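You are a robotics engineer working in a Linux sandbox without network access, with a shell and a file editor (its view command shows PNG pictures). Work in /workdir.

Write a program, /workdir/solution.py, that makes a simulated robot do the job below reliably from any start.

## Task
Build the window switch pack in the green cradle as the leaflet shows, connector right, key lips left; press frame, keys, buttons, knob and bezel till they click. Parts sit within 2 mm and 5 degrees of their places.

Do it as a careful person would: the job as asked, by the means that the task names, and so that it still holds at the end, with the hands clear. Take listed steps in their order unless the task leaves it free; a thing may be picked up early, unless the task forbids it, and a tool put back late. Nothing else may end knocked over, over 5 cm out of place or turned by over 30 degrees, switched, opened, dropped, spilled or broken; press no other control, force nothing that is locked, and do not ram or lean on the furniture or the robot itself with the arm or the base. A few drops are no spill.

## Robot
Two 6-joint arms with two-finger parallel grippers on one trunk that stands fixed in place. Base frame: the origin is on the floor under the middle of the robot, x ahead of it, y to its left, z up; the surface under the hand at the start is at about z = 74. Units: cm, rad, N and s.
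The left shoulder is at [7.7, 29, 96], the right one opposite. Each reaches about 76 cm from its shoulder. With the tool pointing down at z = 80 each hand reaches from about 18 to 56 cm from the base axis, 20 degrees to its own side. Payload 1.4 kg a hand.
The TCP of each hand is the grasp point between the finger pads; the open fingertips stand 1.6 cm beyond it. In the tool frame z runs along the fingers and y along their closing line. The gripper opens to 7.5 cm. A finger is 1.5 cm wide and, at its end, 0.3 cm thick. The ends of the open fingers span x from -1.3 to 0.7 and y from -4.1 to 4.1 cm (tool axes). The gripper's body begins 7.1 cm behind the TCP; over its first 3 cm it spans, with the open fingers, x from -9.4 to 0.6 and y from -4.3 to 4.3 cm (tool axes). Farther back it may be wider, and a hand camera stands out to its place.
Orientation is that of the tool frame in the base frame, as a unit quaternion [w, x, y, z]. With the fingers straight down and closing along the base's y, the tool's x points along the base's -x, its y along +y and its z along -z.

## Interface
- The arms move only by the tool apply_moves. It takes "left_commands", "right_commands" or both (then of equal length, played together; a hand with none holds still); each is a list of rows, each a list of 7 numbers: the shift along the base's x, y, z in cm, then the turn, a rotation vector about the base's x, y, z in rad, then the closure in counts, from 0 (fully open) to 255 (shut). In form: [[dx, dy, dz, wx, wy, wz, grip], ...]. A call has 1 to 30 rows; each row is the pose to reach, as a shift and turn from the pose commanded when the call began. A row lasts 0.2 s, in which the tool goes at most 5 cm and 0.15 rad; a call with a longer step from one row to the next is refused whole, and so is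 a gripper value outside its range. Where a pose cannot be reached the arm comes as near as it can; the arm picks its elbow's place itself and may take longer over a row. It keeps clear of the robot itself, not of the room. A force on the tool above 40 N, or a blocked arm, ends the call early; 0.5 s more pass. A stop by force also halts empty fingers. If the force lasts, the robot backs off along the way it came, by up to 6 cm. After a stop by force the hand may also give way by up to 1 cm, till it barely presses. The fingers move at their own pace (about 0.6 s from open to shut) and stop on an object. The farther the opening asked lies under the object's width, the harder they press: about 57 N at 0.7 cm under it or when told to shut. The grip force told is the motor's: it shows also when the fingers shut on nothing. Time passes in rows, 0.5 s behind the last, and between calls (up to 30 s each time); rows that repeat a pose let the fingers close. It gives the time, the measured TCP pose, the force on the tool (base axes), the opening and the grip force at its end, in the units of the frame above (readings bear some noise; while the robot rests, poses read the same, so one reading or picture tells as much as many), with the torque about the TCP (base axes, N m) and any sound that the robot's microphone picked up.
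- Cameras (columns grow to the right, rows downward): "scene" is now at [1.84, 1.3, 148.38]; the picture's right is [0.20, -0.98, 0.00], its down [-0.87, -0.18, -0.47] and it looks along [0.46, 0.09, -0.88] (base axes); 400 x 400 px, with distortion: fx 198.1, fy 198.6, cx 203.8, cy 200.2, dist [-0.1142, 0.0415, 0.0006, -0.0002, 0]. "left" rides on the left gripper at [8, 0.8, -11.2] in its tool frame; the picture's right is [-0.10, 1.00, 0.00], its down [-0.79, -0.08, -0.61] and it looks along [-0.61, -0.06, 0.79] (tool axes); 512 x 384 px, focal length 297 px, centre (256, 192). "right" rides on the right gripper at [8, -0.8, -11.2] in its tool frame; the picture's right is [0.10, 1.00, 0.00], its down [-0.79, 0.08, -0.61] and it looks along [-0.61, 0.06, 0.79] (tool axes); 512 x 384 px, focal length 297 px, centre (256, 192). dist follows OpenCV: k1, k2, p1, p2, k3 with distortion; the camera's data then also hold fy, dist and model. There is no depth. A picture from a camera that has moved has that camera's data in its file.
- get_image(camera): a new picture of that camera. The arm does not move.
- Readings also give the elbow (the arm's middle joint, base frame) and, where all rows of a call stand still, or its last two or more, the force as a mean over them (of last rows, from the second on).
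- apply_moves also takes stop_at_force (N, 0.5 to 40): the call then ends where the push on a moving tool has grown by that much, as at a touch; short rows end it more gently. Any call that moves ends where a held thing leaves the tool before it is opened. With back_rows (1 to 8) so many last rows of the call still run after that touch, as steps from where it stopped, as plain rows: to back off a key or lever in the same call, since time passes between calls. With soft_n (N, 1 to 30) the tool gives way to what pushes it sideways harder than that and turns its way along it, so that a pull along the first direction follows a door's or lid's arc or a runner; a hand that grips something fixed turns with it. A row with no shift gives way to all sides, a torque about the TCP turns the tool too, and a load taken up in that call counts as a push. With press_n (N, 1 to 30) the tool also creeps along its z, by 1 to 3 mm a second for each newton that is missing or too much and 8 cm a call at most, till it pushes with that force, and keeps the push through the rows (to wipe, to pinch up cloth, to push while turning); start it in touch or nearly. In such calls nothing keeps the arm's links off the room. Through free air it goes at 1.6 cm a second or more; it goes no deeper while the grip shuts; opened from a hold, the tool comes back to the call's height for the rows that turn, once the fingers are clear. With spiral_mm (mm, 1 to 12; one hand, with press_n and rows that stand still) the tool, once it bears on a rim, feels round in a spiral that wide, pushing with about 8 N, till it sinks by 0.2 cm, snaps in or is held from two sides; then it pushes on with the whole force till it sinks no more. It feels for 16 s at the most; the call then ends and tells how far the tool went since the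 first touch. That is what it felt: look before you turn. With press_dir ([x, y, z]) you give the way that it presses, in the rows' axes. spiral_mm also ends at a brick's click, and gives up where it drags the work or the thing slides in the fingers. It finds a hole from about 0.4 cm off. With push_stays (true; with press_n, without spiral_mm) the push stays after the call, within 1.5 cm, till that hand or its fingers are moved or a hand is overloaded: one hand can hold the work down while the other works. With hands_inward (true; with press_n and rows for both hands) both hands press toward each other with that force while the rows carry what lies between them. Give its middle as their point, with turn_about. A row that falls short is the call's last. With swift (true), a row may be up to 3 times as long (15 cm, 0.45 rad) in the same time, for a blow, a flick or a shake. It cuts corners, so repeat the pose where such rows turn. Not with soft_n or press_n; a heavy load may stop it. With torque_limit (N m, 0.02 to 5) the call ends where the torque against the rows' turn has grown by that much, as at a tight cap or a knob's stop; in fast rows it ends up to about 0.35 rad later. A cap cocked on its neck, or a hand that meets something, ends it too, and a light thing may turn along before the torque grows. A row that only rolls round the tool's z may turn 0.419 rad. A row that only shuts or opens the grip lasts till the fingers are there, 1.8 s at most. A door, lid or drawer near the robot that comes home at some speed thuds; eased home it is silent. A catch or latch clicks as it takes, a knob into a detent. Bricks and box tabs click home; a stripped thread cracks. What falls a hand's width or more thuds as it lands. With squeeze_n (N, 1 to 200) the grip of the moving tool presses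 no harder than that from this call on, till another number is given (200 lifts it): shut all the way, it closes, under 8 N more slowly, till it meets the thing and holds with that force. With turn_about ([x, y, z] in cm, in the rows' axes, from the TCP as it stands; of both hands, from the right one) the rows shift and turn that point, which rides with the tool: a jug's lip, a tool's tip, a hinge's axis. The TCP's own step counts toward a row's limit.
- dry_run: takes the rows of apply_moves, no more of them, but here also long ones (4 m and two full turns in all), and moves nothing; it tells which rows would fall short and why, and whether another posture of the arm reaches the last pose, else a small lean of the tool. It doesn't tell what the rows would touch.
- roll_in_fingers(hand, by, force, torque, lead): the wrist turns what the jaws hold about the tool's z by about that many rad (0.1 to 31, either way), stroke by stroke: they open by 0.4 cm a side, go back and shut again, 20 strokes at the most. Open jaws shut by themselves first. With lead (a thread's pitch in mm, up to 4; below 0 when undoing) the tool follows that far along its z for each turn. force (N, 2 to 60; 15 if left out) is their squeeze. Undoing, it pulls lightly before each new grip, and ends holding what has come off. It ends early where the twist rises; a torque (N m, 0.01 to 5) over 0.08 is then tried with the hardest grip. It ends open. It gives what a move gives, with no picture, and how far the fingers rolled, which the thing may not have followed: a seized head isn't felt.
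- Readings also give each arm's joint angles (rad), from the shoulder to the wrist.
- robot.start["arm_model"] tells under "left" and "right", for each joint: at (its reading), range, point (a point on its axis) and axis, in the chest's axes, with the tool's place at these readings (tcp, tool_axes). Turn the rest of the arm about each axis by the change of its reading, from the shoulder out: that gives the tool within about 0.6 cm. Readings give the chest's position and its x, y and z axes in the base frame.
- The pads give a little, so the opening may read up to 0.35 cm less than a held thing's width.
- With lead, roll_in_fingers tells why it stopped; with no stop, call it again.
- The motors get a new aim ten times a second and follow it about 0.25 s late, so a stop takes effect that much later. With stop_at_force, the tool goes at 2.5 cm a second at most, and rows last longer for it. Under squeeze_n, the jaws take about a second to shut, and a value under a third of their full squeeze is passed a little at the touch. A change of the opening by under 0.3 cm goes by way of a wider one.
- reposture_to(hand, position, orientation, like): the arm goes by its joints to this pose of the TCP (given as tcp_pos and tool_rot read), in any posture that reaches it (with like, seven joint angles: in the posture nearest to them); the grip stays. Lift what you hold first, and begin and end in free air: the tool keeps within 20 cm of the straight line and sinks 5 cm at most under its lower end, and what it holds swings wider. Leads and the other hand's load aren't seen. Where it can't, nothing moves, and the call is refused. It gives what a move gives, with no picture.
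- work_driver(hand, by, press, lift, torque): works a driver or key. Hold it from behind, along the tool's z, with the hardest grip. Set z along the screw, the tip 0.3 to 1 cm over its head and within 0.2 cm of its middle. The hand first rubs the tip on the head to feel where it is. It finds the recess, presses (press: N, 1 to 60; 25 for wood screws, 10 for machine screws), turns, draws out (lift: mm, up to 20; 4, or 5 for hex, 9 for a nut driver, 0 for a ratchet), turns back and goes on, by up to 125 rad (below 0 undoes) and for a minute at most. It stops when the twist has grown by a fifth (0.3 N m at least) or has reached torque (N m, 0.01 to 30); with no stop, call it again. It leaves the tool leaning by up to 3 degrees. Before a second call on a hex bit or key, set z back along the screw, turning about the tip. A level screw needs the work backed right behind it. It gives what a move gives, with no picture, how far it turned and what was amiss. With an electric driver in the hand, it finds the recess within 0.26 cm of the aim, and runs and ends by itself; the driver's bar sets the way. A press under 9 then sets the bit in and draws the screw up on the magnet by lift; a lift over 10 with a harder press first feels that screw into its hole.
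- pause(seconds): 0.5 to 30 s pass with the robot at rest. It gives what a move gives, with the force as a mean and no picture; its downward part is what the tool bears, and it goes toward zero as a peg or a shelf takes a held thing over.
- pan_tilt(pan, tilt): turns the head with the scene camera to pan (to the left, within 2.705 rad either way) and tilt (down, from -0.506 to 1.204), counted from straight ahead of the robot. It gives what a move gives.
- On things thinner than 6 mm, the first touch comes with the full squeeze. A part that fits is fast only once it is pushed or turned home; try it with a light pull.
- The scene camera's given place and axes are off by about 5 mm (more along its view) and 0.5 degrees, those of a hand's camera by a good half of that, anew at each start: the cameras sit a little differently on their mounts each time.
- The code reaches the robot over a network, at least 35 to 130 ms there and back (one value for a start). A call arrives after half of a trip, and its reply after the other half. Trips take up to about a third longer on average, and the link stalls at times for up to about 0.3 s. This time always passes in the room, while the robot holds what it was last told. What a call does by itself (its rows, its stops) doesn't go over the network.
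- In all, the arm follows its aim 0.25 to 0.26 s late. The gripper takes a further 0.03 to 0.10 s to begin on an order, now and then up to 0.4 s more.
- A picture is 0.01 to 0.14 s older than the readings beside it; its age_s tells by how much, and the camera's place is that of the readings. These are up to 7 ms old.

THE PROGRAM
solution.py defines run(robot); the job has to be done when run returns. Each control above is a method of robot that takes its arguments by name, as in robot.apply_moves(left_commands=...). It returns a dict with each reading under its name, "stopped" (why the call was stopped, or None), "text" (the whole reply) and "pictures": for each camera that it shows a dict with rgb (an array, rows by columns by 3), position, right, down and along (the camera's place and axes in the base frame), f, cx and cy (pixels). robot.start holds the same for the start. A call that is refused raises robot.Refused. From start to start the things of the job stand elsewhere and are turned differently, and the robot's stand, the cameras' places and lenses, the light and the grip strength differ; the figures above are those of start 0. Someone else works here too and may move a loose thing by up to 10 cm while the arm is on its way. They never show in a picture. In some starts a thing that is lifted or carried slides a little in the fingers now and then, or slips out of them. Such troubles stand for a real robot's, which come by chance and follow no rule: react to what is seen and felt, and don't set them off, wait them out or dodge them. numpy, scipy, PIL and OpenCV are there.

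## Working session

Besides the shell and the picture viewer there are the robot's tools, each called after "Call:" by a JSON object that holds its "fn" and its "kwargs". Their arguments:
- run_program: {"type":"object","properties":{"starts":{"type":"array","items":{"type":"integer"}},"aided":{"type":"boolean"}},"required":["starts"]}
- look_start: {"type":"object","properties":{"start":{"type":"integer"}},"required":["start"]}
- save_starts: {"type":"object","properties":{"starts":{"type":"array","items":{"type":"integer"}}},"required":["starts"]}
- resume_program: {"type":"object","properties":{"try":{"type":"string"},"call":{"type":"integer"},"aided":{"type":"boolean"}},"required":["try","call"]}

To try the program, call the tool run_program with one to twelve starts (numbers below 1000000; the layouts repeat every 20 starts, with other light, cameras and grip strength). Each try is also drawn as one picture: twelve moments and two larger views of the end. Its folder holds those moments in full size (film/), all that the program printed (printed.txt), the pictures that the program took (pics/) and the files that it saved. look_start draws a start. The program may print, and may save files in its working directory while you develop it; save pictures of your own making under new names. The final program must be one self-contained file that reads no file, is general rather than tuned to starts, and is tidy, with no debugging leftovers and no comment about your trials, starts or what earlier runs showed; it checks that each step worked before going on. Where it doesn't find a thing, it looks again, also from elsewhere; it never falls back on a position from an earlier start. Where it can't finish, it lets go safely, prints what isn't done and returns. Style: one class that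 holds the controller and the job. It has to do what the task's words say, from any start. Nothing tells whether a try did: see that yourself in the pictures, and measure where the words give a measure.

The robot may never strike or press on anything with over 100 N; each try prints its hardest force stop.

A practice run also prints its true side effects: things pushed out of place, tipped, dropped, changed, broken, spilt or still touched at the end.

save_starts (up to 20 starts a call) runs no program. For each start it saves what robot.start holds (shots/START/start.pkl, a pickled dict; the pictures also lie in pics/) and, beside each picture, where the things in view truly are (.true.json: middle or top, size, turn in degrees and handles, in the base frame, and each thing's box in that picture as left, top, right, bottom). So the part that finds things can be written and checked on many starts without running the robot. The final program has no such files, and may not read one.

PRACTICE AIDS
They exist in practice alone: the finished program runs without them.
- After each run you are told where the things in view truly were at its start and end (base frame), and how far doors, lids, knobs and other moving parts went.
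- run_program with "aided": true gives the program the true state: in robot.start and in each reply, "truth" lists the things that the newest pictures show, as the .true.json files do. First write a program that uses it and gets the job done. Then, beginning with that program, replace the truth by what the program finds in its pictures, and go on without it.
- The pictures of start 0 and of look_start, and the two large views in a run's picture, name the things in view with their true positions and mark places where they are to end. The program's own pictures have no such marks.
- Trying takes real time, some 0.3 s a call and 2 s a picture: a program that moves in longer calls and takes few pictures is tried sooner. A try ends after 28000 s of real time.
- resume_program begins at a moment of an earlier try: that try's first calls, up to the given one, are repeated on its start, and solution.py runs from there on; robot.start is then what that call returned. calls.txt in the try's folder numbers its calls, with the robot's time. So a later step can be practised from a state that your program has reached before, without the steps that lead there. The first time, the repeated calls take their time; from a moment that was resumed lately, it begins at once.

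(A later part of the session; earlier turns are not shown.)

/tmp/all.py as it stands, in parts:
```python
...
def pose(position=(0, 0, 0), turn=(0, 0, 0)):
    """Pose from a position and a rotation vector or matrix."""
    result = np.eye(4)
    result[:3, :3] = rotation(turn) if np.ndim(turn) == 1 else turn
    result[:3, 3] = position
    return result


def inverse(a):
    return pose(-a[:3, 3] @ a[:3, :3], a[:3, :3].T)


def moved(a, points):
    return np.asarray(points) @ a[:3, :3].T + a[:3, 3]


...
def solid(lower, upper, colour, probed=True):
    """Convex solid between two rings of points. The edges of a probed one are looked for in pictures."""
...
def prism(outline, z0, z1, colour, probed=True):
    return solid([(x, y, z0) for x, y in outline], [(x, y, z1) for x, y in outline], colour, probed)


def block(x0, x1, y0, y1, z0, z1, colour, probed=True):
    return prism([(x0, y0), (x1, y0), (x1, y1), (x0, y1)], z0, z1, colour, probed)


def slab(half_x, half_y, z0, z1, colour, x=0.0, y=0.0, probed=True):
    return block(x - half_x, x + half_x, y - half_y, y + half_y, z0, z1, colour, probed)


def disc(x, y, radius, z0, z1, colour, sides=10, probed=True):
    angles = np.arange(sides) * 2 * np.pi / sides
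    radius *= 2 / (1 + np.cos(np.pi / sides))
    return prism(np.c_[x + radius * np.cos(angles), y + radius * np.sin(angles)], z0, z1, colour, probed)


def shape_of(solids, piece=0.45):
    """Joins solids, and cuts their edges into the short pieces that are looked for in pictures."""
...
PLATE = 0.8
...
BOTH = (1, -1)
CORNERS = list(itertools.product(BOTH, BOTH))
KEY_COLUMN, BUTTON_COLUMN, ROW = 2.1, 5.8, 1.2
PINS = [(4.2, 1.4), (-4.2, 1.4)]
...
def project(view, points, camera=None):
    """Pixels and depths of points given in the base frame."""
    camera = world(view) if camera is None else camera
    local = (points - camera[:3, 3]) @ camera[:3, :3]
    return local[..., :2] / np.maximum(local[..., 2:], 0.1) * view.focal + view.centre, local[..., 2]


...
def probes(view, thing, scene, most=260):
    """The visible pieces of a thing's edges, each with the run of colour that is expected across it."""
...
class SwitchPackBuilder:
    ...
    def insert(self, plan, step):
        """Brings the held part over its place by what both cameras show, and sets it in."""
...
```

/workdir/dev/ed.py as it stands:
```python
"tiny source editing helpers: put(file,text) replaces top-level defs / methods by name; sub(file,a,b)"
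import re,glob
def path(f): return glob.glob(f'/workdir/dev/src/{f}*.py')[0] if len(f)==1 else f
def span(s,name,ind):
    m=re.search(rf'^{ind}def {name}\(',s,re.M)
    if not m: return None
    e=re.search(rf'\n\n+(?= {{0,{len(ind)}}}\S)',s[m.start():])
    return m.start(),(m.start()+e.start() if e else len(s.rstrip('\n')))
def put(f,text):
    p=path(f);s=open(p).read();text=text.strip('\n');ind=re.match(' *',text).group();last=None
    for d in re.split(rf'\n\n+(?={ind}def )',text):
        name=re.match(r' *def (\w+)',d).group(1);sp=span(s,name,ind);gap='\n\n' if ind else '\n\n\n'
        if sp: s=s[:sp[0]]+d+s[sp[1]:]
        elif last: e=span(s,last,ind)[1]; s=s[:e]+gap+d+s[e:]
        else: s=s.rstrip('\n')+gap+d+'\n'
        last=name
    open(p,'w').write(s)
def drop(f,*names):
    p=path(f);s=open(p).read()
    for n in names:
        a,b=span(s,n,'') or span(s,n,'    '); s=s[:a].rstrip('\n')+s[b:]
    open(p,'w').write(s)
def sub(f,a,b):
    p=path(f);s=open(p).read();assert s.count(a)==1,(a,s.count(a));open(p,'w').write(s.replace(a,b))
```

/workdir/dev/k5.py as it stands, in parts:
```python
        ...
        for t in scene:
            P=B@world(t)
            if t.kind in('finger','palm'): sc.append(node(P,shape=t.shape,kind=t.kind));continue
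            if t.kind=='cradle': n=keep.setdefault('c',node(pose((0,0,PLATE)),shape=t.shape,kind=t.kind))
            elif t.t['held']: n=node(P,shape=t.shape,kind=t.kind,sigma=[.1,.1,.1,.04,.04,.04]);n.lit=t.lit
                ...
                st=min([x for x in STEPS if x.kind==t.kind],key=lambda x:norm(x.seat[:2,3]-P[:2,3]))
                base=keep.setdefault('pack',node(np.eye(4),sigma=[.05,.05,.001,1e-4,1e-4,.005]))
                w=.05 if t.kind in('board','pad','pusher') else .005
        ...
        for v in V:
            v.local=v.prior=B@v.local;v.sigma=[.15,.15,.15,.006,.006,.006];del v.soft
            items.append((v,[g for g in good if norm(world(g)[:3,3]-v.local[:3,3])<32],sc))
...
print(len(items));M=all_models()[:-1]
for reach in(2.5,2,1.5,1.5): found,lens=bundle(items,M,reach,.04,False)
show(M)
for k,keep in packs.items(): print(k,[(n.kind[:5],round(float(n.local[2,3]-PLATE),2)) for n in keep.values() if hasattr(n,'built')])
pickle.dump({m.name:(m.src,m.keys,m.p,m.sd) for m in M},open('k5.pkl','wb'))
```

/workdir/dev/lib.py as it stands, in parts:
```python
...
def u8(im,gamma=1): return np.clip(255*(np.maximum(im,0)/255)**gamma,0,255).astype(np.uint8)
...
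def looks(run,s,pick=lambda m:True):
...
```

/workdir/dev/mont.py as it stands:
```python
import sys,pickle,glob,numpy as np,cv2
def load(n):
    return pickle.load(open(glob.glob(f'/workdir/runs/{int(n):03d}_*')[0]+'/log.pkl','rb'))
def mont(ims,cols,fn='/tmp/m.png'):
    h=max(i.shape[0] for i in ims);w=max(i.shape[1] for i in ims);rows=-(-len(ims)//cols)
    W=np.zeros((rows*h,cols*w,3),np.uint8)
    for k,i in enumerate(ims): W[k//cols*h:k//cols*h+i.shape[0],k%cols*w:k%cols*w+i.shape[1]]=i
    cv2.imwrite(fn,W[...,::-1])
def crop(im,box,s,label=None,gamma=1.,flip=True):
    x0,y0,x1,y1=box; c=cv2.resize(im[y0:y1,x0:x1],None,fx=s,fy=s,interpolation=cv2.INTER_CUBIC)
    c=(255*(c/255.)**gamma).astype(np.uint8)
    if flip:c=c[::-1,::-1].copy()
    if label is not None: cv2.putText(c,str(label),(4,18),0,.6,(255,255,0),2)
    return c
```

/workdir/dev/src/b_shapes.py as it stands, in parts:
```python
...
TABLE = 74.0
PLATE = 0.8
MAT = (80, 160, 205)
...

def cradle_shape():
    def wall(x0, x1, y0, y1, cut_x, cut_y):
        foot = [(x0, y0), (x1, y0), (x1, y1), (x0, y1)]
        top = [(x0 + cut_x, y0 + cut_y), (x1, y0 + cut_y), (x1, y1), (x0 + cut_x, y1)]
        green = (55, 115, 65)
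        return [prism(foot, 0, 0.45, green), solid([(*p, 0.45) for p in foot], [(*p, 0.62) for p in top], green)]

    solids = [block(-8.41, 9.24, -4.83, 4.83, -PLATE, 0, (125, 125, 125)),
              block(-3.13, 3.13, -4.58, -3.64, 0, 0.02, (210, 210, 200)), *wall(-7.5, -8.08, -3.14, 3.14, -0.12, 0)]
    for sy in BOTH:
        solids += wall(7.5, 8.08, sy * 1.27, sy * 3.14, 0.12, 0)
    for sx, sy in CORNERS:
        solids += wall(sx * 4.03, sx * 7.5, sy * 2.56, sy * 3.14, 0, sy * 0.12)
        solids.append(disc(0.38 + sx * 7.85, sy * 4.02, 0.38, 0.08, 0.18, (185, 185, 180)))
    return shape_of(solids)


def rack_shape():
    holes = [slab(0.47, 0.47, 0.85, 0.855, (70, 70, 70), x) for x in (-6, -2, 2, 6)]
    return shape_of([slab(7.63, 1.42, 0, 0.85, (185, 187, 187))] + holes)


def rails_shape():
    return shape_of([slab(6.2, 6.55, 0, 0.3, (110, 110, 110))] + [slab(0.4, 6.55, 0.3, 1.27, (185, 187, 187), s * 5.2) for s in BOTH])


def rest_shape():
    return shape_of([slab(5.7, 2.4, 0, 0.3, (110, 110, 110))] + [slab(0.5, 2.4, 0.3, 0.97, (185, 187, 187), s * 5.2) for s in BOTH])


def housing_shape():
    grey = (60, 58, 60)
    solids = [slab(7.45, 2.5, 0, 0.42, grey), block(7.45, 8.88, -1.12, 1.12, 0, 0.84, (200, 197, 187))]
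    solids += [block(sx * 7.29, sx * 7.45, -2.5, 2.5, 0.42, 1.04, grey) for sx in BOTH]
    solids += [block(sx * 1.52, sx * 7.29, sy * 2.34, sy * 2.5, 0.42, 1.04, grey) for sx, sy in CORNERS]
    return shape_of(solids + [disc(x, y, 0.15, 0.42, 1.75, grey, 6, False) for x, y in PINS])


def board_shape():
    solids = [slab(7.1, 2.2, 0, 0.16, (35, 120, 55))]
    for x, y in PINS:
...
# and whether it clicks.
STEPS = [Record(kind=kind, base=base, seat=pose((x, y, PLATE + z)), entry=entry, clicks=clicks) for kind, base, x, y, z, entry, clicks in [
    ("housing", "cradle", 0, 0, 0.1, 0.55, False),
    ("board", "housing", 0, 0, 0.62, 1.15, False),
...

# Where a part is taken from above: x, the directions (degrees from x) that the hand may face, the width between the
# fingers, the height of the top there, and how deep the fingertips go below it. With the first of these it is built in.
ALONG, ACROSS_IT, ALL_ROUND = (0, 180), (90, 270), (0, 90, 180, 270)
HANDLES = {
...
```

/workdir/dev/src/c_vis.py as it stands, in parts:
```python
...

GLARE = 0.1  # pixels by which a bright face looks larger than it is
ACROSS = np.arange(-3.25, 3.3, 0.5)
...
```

View /tmp/m.png

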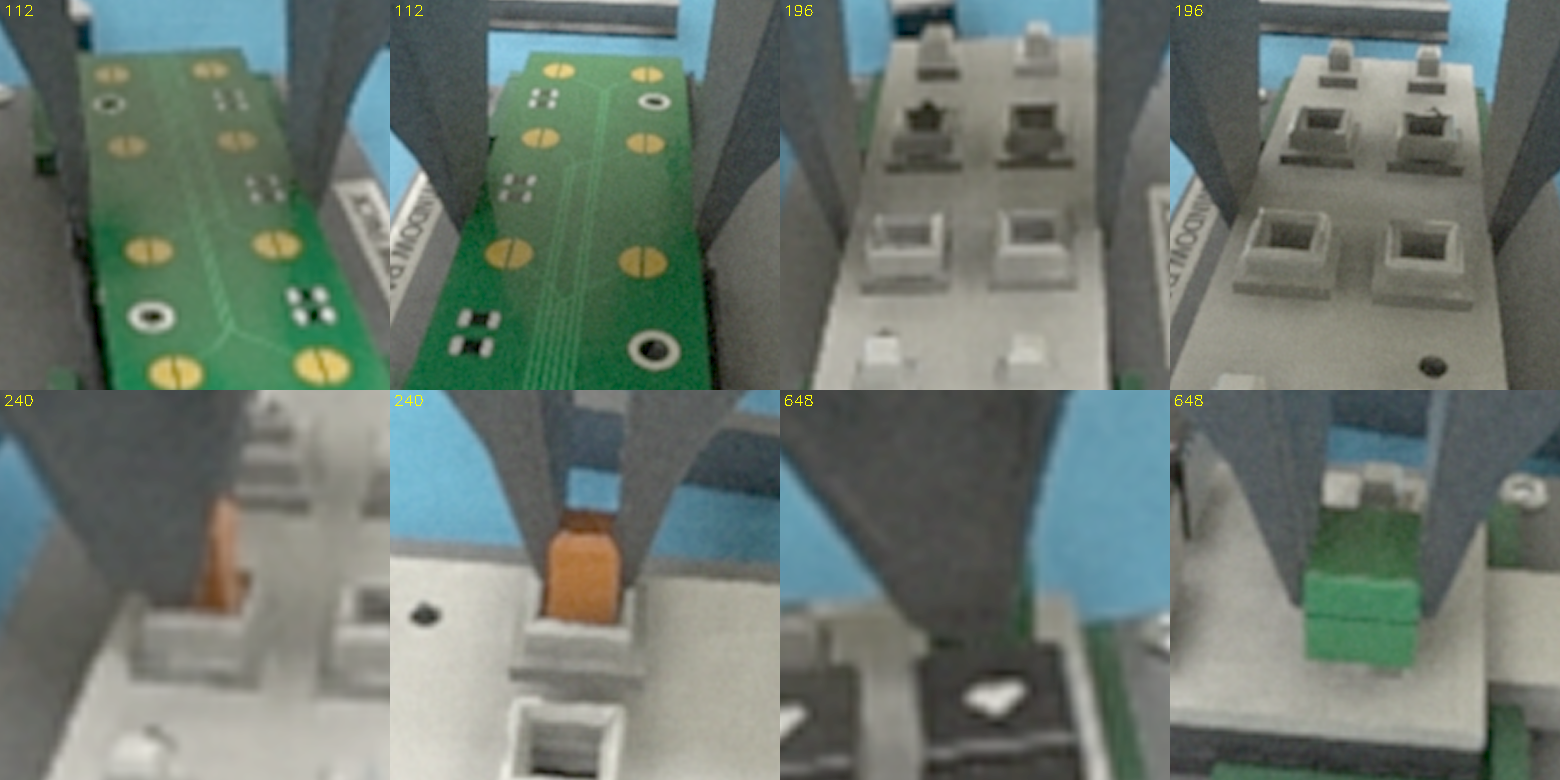

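```bash
cd /workdir/dev; cat > t.py <<'E'
from lib import *
ims=[]
for m,V,things,scene in looks(15,4,lambda m:m['n'] in(351,355,366)):
    t=[t for t in things if t.t['held']][0]
    if m['n']==351: loc=inverse(m['arms'][0]['hand'])@t.local
    t.local=m['arms'][0]['hand']@loc
    for v in V:
        px,d=project(v,moved(t.local,(0,0,1)));S=310;k=S/2/(1.9*297/d);M=np.array([[-k,0,S/2+k*px[0]],[0,-k,S/2+k*px[1]]]);o=u8(cv2.warpAffine(v.image,M,(S,S),flags=cv2.INTER_CUBIC),.7)[...,::-1].copy();q=probes(v,t,scene)
        for x,dd in zip(q.pixel,q.along) if q else []: cv2.line(o,*[tuple(((M@np.r_[x+sg*dd*.22,1])*16).astype(int)) for sg in(1,-1)],(0,255,0),1,cv2.LINE_AA,4)
        ims.append(o);print(d)
cv2.imwrite('/tmp/m.png',np.hstack(ims))
E
python3 t.py; grep -ho "\*[a-z]*[01]\.[0-9]* .*held.*" ../runs/015_start*/log.txt | python3 -c "
import sys,re
for l in sys.stdin:
    v=[float(x) for x in l.split('held[')[1].strip(']\n').split()]
    if max(map(abs,v[:3]))>1.1 or max(map(abs,v[3:]))>2: print(l.strip())"
```

```text
14.464417722794833
14.464417722794806
30.16482659247424
14.464417722794835
30.422611991440956
*hou0.76 held[-3.   0.2  0.   0.2  0.   0.6]
*boa0.83 sil0.51 held[ 1.9 -0.1  3.1  1.2  0.6  0.2]
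*cra0.71 res0.40 *hou0.72 *boa0.82 held[-0.3  0.  -0.1  0.3  2.2 -0.2]
*pad0.71 fra0.46 held[ 0.1 -0.   0.9  2.3  0.5  0.2]
*cra0.91 res0.33 *pus0.79 *fra0.85 held[ 0.1 -0.7  1.   4.1  0.4 -0. ]
*cra0.88 *pus0.83 *fra0.81 held[-1.7  0.2  1.6 -0.1 -1.1 -0.1]
*cra0.90 res0.51 *pus0.91 *fra0.83 held[-2.2  0.   3.  -0.1 -0.4  0.2]
*pus0.95 held[-1.1  0.1  1.5  0.5 -0.3 -0.1]
*cra0.90 *fra0.75 *pus0.83 held[-2.4  0.1  0.9 -0.1 -1.  -0.1]
*pus0.99 held[-1.4 -0.6  0.8  0.9 -1.3  0.3]
*cra0.83 res0.39 *sil0.73 pus0.56 *fra0.73 held[ 2.1  0.2  2.2 -0.4  1.3  0.9]
*sil0.99 held[ 1.5 -0.2  0.2 -0.  -1.2  0.1]
*cra0.91 res0.41 *sil0.74 *fra0.69 held[ 2.2 -0.1  1.9 -0.4 -2.4 -0.2]
*bla1.00 held[ 1.  -0.2  1.2  0.4 -1.6 -0.3]
*cra0.85 res0.47 sil0.59 *bla0.83 *fra0.81 pus0.55 held[ 1.   0.   1.9  0.2  4.6 -0.2]
*bla0.99 held[-0.3 -0.1  0.2  0.6 -2.7 -0.3]
*cra0.93 res0.43 *bla0.83 sil0.53 bla0.33 *fra0.82 held[ 1.1  0.2  1.4  0.3  1.8 -0.2]
*bla0.69 sil0.55 held[-0.2  0.2  0.3  0.3  2.8  0.4]
*cra0.91 res0.33 *red0.85 sil0.40 *fra0.78 held[ 0.  -1.2  0.6 -2.5  0.1  0.1]
*red0.86 sil0.41 held[-0.   0.4  0.1  2.6 -0.1 -0.1]
*cra0.93 *fra0.81 *kno0.68 held[-0.4  1.2 -0.8  0.3 -0.5 -0. ]
*cra0.91 *fra0.77 *kno0.83 held[-0.7  1.4 -1.1 -1.1 -1.2  0. ]
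*cra0.92 *blu0.95 *fra0.89 held[-0.9 -0.1  1.8 -0.1 -2.9  0.2]
*cra0.86 *pus0.97 *fra0.75 held[-1.4  0.1  1.   0.   1.9  0.1]
*cra0.84 *pus0.71 *fra0.67 held[-3.3  0.2  1.9 -0.  -5.8  0.2]
*pus0.95 held[-0.1  0.3  1.2  0.1  0.6 -0.2]
*cra0.87 *pus0.49 *fra0.63 held[ 2.7 -0.3 -1.6  0.4 -0.2  0.2]
*cra0.87 *pus0.75 *fra0.62 held[ 0.3 -0.1 -0.8  1.1  6.  -1.5]
*pus0.43 fra0.55 held[-3.9 -0.   1.5 -0.3 -1.4 -0.1]
*sil0.81 held[-1.2 -0.2  1.5 -2.1 -0.5  1.1]
*cra0.84 *sil0.84 pus0.53 *fra0.62 held[-1.8  0.4  0.6 -0.5  0.1  0.4]
*sil0.79 held[-0.3 -1.5  1.3 -3.   1.  -0.4]
*sil0.70 held[ 1.7 -0.5 -1.8 -0.4  1.3  1.2]
*cra0.90 *fra0.60 *sil0.79 held[-2.3  0.2  2.8 -0.4 -1.9  0. ]
*bla0.81 held[-1.5 -0.1  2.7 -0.1  0.1  0.2]
*cra0.86 sil0.57 *fra0.61 *bla0.90 held[-1.7  0.4  0.6 -0.1  1.3  0.4]
*bla1.00 held[-0.1  0.1  1.5  0.3  0.3  0.1]
*bla1.00 held[ 0.  -0.4 -0.5  2.5 -0.  -0. ]
*bla0.96 held[-2.2 -0.2  0.5 -0.3  5.1  0.7]
*red1.00 held[-0.3 -0.2  2.   0.1 -2.3  0.1]
*cra0.82 *fra0.60 *red1.00 held[-1.7  0.   0.2 -0.1 -0.1  0. ]
*kno0.97 held[-2.9 -0.5  1.7  1.7  3.9 -0. ]
*cra0.83 sil0.52 *kno0.84 *fra0.59 held[ 3.5  0.3 -2.  -0.2 -2.7 -0. ]
*kno0.76 fra0.53 held[-1.7 -0.1  1.3  0.2  2.8  0. ]
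*gre1.00 held[-0.4  0.2  2.   0.1 -0.3 -0.3]
*cra0.85 *fra0.55 bla0.53 *gre0.85 held[-2.1  0.2  0.8 -0.1  2.  -0.2]
*cra0.86 *blu1.00 *fra0.66 bla0.46 held[-2.4  0.3  1.  -0.2  2.1 -0. ]
*bez0.95 blu0.00 held[ 2.1 -0.2  0.4  0.2 -0.  -0.5]
```

View /tmp/m.png

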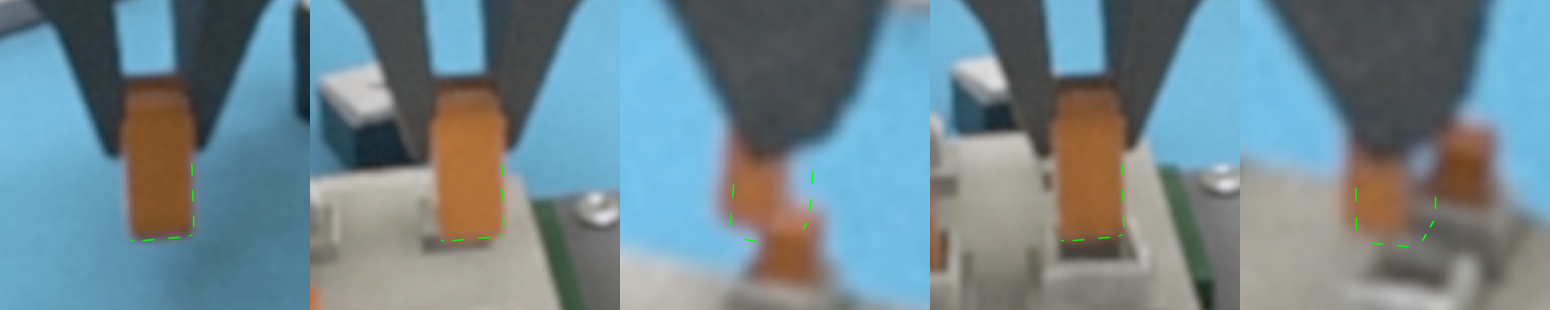

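```bash
cd /workdir/dev; sed -i "s/node(pose((0,0,PLATE)),shape=t.shape,kind=t.kind))/node(pose((0,0,PLATE)),shape=t.shape,kind=t.kind,sigma=[.001,.001,.2,1e-4,1e-4,1e-4]))/; s/sigma=\[.05,.05,.001,1e-4,1e-4,.005\]/sigma=[.05,.05,.2,1e-4,1e-4,.005]/; s/for k,keep in packs.items(): print(k,\[(n.kind\[:5\],round(float(n.local\[2,3\]-PLATE),2))/for k,keep in packs.items(): print(k,keep['c'].local[2,3],[(n.kind[:5],round(float(world(n)[2,3]-PLATE),2))/; s/v.sigma=\[.15,.15,.15,.006,.006,.006\]/v.sigma=[.5,.5,.5,.01,.01,.01]/" k5.py; python3 k5.py "[(15,1),(15,4),(15,0),(15,10)]"; sed -i 's/bundle(items,M,reach,.04,False)/bundle(items,M,reach,.04,reach==1.51)/; s/(2.5,2,1.5,1.5)/(2.5,2,1.5,1.5,1.51)/; s/^show(M)/show(M);print(lens)/' k5.py; cp k5.pkl k5a.pkl;  python3 k5.py "[(15,1),(15,4),(15,0),(15,10)]" | tail -6 | cut -c1-700
```

```text
341
rows 153221 rms 1.146 mad 0.482
rows 149407 rms 0.728 mad 0.214
rows 149738 rms 0.613 mad 0.186
rows 151458 rms 0.602 mad 0.18
cradle_shape 0.02>0.041 0.08>0.047 0.12>0.129 0.18>0.197 0.38>0.393 0.45>0.465 0.62>0.632 1.27>1.261 2.56>2.560 3.13>3.114 3.14>3.134 3.64>3.637 4.02>4.023 4.03>4.013 4.58>4.568 4.83>4.779 7.5>7.444 7.85>7.803 8.08>8.026 8.41>8.362 9.24>9.184
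rack_shape 0.47>0.475 0.85>0.848 0.855>0.836 1.42>1.419 7.63>7.614
rails_shape 0.3>0.255 0.4>0.397 1.27>1.236 5.2>5.203 6.2>6.202 6.55>6.183
rest_shape 0.3>0.193 0.5>0.500 0.97>0.962 2.4>2.378 5.2>5.188 5.7>5.678
housing_shape 0.15>0.150? 0.42>0.496 0.84>0.887 1.04>1.081 1.12>1.126 1.52>1.519 1.75>1.750? 2.34>2.351 2.5>2.495 7.29>7.239 7.45>7.393 8.88>8.849
board_shape 0.16>0.175 0.165>0.202 0.17>0.171? 0.23>0.229? 0.39>0.398 0.425>0.421 2.2>2.200 7.1>7.106
pad_shape 0.22>0.228 0.25>0.217 0.255>0.218 0.43>0.446 0.435>0.434 2.22>2.219 7.11>7.123
frame_shape 0.22>0.224 0.25>0.180? 0.28>0.304 0.465>0.509 0.5>0.476? 0.505>0.481? 0.545>0.548 0.625>0.657 0.76>0.786? 0.84>0.854 0.87>0.868? 1.27>1.258? 1.275>1.281? 1.43>1.465? 2.15>2.150? 2.52>2.521 7.05>7.050? 7.41>7.405
bezel_shape 0.6>0.602 1.15>1.238 1.46>1.471 2.04>2.043 2.22>2.204 2.6>2.438 2.87>2.851 3.58>3.586 4.96>4.942 6.63>6.612 7.55>7.253 7.8>7.786
pusher_shape 0.08>0.236 0.32>0.296 0.4>0.388 1.92>1.847
knob_shape 0.57>0.554 0.68>0.720 0.74>0.740 1.0>0.947? 1.9>1.943 1.98>1.981 2.0>2.060
key_shape 0.1>0.263 0.12>0.207 0.26>0.237 0.36>0.329 0.81>0.838 0.85>0.736 0.93>0.917 0.95>0.921 1.08>1.036 1.1>1.089 1.4>1.383 1.43>1.376 1.51>1.430 1.55>1.428 1.6>1.526 1.63>1.550 1.81>1.741 1.82>1.788 1.83>1.759 1.84>1.755
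button_shape 0.7>0.683 1.48>1.445
(15, 1) 0.7493877192739722 [('housi', 0.03), ('board', 0.56), ('pad', 0.69), ('frame', 0.98), ('pushe', 1.12), ('pushe', 1.11), ('pushe', 1.12), ('pushe', 1.12), ('silve', 1.77), ('silve', 1.78), ('black', 1.77), ('black', 1.77), ('red b', 1.88), ('knob', 1.88), ('green', 1.86), ('blue ', 1.86)]
(15, 4) 0.7447902867836984 [('housi', 0.01), ('board', 0.56), ('pad', 0.69), ('frame', 0.98), ('pushe', 1.1), ('pushe', 1.1), ('pushe', 1.1), ('pushe', 1.17), ('silve', 1.78), ('silve', 1.77), ('black', 1.76), ('black', 1.77), ('red b', 1.86), ('knob', 1.86), ('green', 1.87), ('blue ', 1.88)]
(15, 0) 0.7468120795351544 [('housi', 0.04), ('board', 0.55), ('pad', 0.69)]
(15, 10) 0.7497462561488488 []
button_shape 0.7>0.686 1.48>1.465
{(15, 1, 'left'): array([ 0.49,  1.86, -0.11, -0.2 , -1.6 ]), (15, 1, 'right'): array([-1.31, -0.27, -0.13,  0.15, -0.58]), (15, 4, 'right'): array([ 0.66, -0.33, -0.18,  0.41, -0.19]), (15, 4, 'left'): array([-1.1 , -0.64, -0.15,  0.04, -0.45]), (15, 0, 'right'): array([ 0.47,  2.69, -0.16,  0.95, -0.04]), (15, 0, 'left'): array([-0.07, -2.98, -0.11,  0.07, -0.69]), (15, 10, 'left'): array([ 4.94,  2.24, -0.06, -0.21,  1.64])}
(15, 1) 0.7632637501810986 [('housi', 0.04), ('board', 0.57), ('pad', 0.69), ('frame', 1.0), ('pushe', 1.13), ('pushe', 1.13), ('pushe', 1.14), ('pushe', 1.13), ('silve', 1.78), ('silve', 1.78), ('black', 1.78), ('black', 1.78), ('red b', 1.88), ('knob', 1.88), ('green', 1.86), ('blue ', 1.86)]
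(15, 4) 0.759095928824384 [('housi', 0.01), ('board', 0.56), ('pad', 0.7), ('frame', 0.99), ('pushe', 1.12), ('pushe', 1.12), ('pushe', 1.12), ('pushe', 1.18), ('silve', 1.78), ('silve', 1.78), ('black', 1.77), ('black', 1.77), ('red b', 1.87), ('knob', 1.87), ('green', 1.87), ('blue ', 1.88)]
(15, 0) 0.7591750431906219 [('housi', 0.04), ('board', 0.55), ('pad', 0.7)]
(15, 10) 0.7546828247254742 []
```

```bash
cd /workdir/dev; cat > /tmp/a.py <<'E'
import sys;sys.path.insert(0,'/workdir/dev')
from ed import *
sub('c','GLARE = 0.1 ','GLARE = 0.22 ')
sub('b','PLATE = 0.8','PLATE = 0.76')
put('b','''
def cradle_shape():
    def wall(x0, x1, y0, y1, cut_x, cut_y):
        foot = [(x0, y0), (x1, y0), (x1, y1), (x0, y1)]
        top = [(x0 + cut_x, y0 + cut_y), (x1, y0 + cut_y), (x1, y1), (x0 + cut_x, y1)]
        green = (55, 115, 65)
        return [prism(foot, 0, 0.46, green), solid([(*p, 0.46) for p in foot], [(*p, 0.63) for p in top], green)]

    solids = [block(-8.37, 9.19, -4.79, 4.79, -PLATE, 0, (125, 125, 125)),
              block(-3.11, 3.11, -4.57, -3.64, 0, 0.04, (210, 210, 200)), *wall(-7.44, -8.03, -3.14, 3.14, -0.13, 0)]
    for sy in BOTH:
        solids += wall(7.44, 8.03, sy * 1.26, sy * 3.14, 0.13, 0)
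    for sx, sy in CORNERS:
        solids += wall(sx * 4.01, sx * 7.44, sy * 2.55, sy * 3.14, 0, sy * 0.13)
        solids.append(disc(0.4 + sx * 7.8, sy * 4.02, 0.38, 0.05, 0.2, (185, 185, 180)))
    return shape_of(solids)

def rails_shape():
    rails = [slab(0.4, 6.2, 0.25, 1.24, (185, 187, 187), s * 5.2) for s in BOTH]
    return shape_of([slab(6.21, 6.21, 0, 0.25, (110, 110, 110))] + rails)

def rest_shape():
    rails = [slab(0.5, 2.4, 0.2, 0.98, (185, 187, 187), s * 5.2) for s in BOTH]
    return shape_of([slab(5.7, 2.4, 0, 0.2, (110, 110, 110))] + rails)

def housing_shape():
    grey = (60, 58, 60)
    solids = [slab(7.4, 2.5, 0, 0.55, grey), block(7.4, 8.86, -1.13, 1.13, 0, 0.93, (200, 197, 187))]
    solids += [block(sx * 7.24, sx * 7.4, -2.5, 2.5, 0.55, 1.14, grey) for sx in BOTH]
    solids += [block(sx * 1.52, sx * 7.24, sy * 2.35, sy * 2.5, 0.55, 1.14, grey) for sx, sy in CORNERS]
    return shape_of(solids + [disc(x, y, 0.15, 0.55, 1.8, grey, 6, False) for x, y in PINS])

def pad_shape():
    beige = (215, 207, 187)
    solids = [slab(7.11, 2.21, 0, 0.22, beige)] + [disc(x, y, 0.23, 0.22, 0.225, (40, 40, 40), 8) for x, y in PINS]
    for (sx, sy), x in itertools.product(CORNERS, (KEY_COLUMN, BUTTON_COLUMN)):
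        solids.append(disc(sx * x, sy * ROW, 0.435, 0.22, 0.45, beige))
    return shape_of(solids)

def frame_shape():
    white = (225, 222, 210)
    solids = [slab(7.4, 2.51, 0, 0.3, white)] + [disc(x, y, 0.22, 0.3, 0.305, (50, 50, 50), 8) for x, y in PINS]
    for sx, sy in CORNERS:
        post, socket = (sx * BUTTON_COLUMN, sy * ROW), (sx * KEY_COLUMN, sy * ROW)
        solids += [slab(0.55, 0.55, 0.3, 0.69, white, *post), slab(0.31, 0.31, 0.69, 1.29, white, *post),
                   slab(0.85, 0.85, 0.3, 0.6, white, *socket), slab(0.66, 0.66, 0.6, 1.08, white, *socket),
                   slab(0.51, 0.51, 1.08, 1.085, (70, 70, 65), *socket)]
    return shape_of(solids)

def bezel_shape():
    grey = (92, 92, 95)
    solids = [block(-0.6, 0.6, -2.2, 2.2, 1.25, 1.49, grey)]
    for s in BOTH:
        solids += [block(s * 3.59, s * 4.95, -2.2, 2.2, 1.25, 1.49, grey),
                   block(s * 6.61, s * 7.79, -2.2, 2.2, 1.25, 1.49, grey),
                   block(-7.79, 7.79, s * 2.2, s * 2.86, 1.25, 1.49, grey),
                   block(-7.79, 7.79, s * 2.56, s * 2.86, 0, 1.25, grey),
                   block(s * 7.46, s * 7.79, -2.56, 2.56, 0, 1.25, grey)]
    solids += [block(sx * 4.95, sx * 6.61, sy * 2.04, sy * 2.2, 1.25, 1.49, grey) for sx, sy in CORNERS]
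    return shape_of(solids)

def pusher_shape():
    rings = [[(sx * half, sy * half, z) for sx, sy in ((1, 1), (-1, 1), (-1, -1), (1, -1))]
             for half, z in ((0.29, 0), (0.395, 0.18), (0.395, 1.84), (0.29, 2))]
    return shape_of([solid(a, b, (235, 135, 65)) for a, b in zip(rings, rings[1:])], 0.35)

def key_shape(cap, mark):
    def section(x, low, top):
        return [(x, s * y, z) for s in BOTH for y, z in ((0.925, low), (0.925, top - 0.15), (0.84, top))[::s]]

    sections = [section(-1.38, 1.53, 1.77), section(-0.27, 1.43, 1.76), section(1.04, 1.38, 1.56)]
    arrow = prism([(-0.74, 0), (-0.24, -0.33), (-0.24, 0.33)], 1.765, 1.78, mark)
    return shape_of([slab(1.1, 0.93, 0, 1.45, (40, 45, 50)), arrow]
                    + [solid(a, b, cap) for a, b in zip(sections, sections[1:])], 0.35)

def button_shape(colour):
    return shape_of([slab(0.69, 0.69, 0, 1.47, colour)], 0.35)

def knob_shape():
    black = (35, 42, 48)
    return shape_of([disc(0, 0, 0.735, 0, 1.95, black, 14), disc(0, 0, 0.56, 2.04, 2.06, (165, 165, 165), 12)], 0.35)
''')
s=open(path('b')).read()
a=s.index('    ("housing", "cradle", 0, 0, 0');b=s.index(']]\n\n# Where a part')
s=s[:a]+'''    ("housing", "cradle", 0, 0, 0.8, 0.6, False),
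    ("board", "housing", 0, 0, 1.37, 1.2, False),
    ("pad", "housing", 0, 0, 1.52, 1.05, False),
    ("frame", "housing", 0, 0, 1.97, 0.6, True),
    *[("pusher", "frame", sx * KEY_COLUMN, sy * ROW, 1.94, 1.1, False) for sx in (-1, 1) for sy in BOTH],
    *[("silver key", "frame", -KEY_COLUMN, sy * ROW, 2.58, 1.35, True) for sy in BOTH],
    *[("black key", "frame", KEY_COLUMN, sy * ROW, 2.58, 1.35, True) for sy in BOTH],
    ("red button", "frame", -BUTTON_COLUMN, -ROW, 2.67, 0.65, True),
    ("knob", "frame", -BUTTON_COLUMN, ROW, 2.67, 0.65, True),
    ("green button", "frame", BUTTON_COLUMN, -ROW, 2.67, 0.65, True),
    ("blue button", "frame", BUTTON_COLUMN, ROW, 2.67, 0.65, True),
    ("bezel", "frame", 0, 0, 1.7, 1.8, True),
'''+s[b:]
s=s.replace('pose((x, y, PLATE + z))','pose((x, y, z))')
open(path('b'),'w').write(s)
E
python3 /tmp/a.py; sed -i 's/(2.5,2,1.5,1.5,1.51)/(3,2,1.5,1.5,1.5)/; s/world(n)\[2,3\]-PLATE/world(n)[2,3]/; s/            P=B@world(t)$/            P=B@world(t)@pose((0,0,.18*(t.kind=="frame")-.06*(t.kind=="housing")))/' k5.py;  python3 k5.py "[(15,1),(15,4),(15,0),(15,10)]"; S=390 G=0.7 python3 show.py 15 1 717:rai+ 25:rai+; cp /tmp/m.png /tmp/m1.png;  S=390 G=0.7 python3 show.py 15 0 156:rai+ 166:rai+; python3 -c "
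import cv2,numpy as np
cv2.imwrite('/tmp/m.png',np.hstack([cv2.imread('/tmp/m1.png'),cv2.imread('/tmp/m.png')]))"
```

```text
341
rows 153771 rms 1.302 mad 0.524
rows 148760 rms 0.686 mad 0.195
rows 150703 rms 0.589 mad 0.179
rows 149618 rms 0.575 mad 0.172
rows 149949 rms 0.579 mad 0.172
cradle_shape 0.04>0.049 0.05>-0.025 0.13>0.151 0.2>0.234 0.38>0.399 0.4>0.384 0.46>0.452 0.63>0.651 1.26>1.252 2.55>2.552 3.11>3.104 3.14>3.137 3.64>3.643 4.01>4.010 4.02>4.023 4.57>4.559 4.79>4.786 7.44>7.433 7.8>7.797 8.03>8.025 8.37>8.379 9.19>9.185
rack_shape 0.47>0.487 0.85>0.864 0.855>0.848 1.42>1.412 7.63>7.607
rails_shape 0.25>0.277 0.4>0.389 1.24>1.253 5.2>5.196 6.2>6.180 6.21>6.189
rest_shape 0.2>0.204 0.5>0.495 0.98>0.972 2.4>2.377 5.2>5.185 5.7>5.675
housing_shape 0.15>0.150? 0.55>0.513 0.93>0.891 1.13>1.117 1.14>1.110 1.52>1.513 1.8>1.800? 2.35>2.355 2.5>2.496 7.24>7.233 7.4>7.393 8.86>8.837
board_shape 0.16>0.194 0.165>0.214 0.17>0.172? 0.23>0.233? 0.39>0.393 0.425>0.417 2.2>2.201 7.1>7.105
pad_shape 0.22>0.215 0.225>0.241 0.23>0.225 0.435>0.480 0.45>0.533 2.21>2.217 7.11>7.096
frame_shape 0.22>0.230 0.3>0.302 0.305>0.309 0.31>0.311 0.51>0.528 0.55>0.551 0.6>0.625 0.66>0.672 0.69>0.703 0.85>0.857 1.08>1.098 1.085>1.092 1.29>1.306 2.51>2.514 7.4>7.398
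bezel_shape 0.6>0.599 1.25>1.237 1.49>1.486 2.04>2.049 2.2>2.205 2.56>2.418 2.86>2.853 3.59>3.594 4.95>4.941 6.61>6.620 7.46>7.214 7.79>7.789
pusher_shape 0.18>0.256 0.29>0.283 0.395>0.391 1.84>1.853
knob_shape 0.56>0.557 0.735>0.743 1.95>1.924 2.04>2.040? 2.06>2.036
key_shape 0.15>0.261 0.24>0.248 0.27>0.365 0.33>0.309 0.74>0.758 0.84>0.850 0.925>0.891 0.93>0.922 1.04>1.019 1.1>1.096 1.38>1.386 1.43>1.179 1.45>1.383 1.53>1.541 1.56>1.560 1.76>1.729 1.765>1.765? 1.77>1.773 1.78>1.787
button_shape 0.69>0.686 1.47>1.462
{(15, 1, 'left'): array([ 0.,  0.,  0., -0., -0.]), (15, 1, 'right'): array([-0., -0., -0.,  0., -0.]), (15, 4, 'right'): array([ 0., -0., -0.,  0., -0.]), (15, 4, 'left'): array([-0., -0., -0.,  0., -0.]), (15, 0, 'right'): array([ 0.,  0., -0.,  0.,  0.]), (15, 0, 'left'): array([ 0., -0.,  0., -0., -0.]), (15, 10, 'left'): array([0., 0., 0., 0., 0.])}
(15, 1) 0.7508222502981458 [('housi', 0.84), ('board', 1.36), ('pad', 1.49), ('frame', 1.96), ('pushe', 1.94), ('pushe', 1.92), ('pushe', 1.93), ('pushe', 1.93), ('silve', 2.58), ('silve', 2.58), ('black', 2.58), ('black', 2.59), ('red b', 2.68), ('knob', 2.69), ('green', 2.66), ('blue ', 2.66)]
(15, 4) 0.7421485667737527 [('housi', 0.81), ('board', 1.36), ('pad', 1.5), ('frame', 1.96), ('pushe', 1.92), ('pushe', 1.91), ('pushe', 1.91), ('pushe', 1.81), ('silve', 2.57), ('silve', 2.58), ('black', 2.56), ('black', 2.57), ('red b', 2.68), ('knob', 2.68), ('green', 2.66), ('blue ', 2.67)]
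(15, 0) 0.7468358197860804 [('housi', 0.84), ('board', 1.35), ('pad', 1.5)]
(15, 10) 0.7582827770099717 []
```

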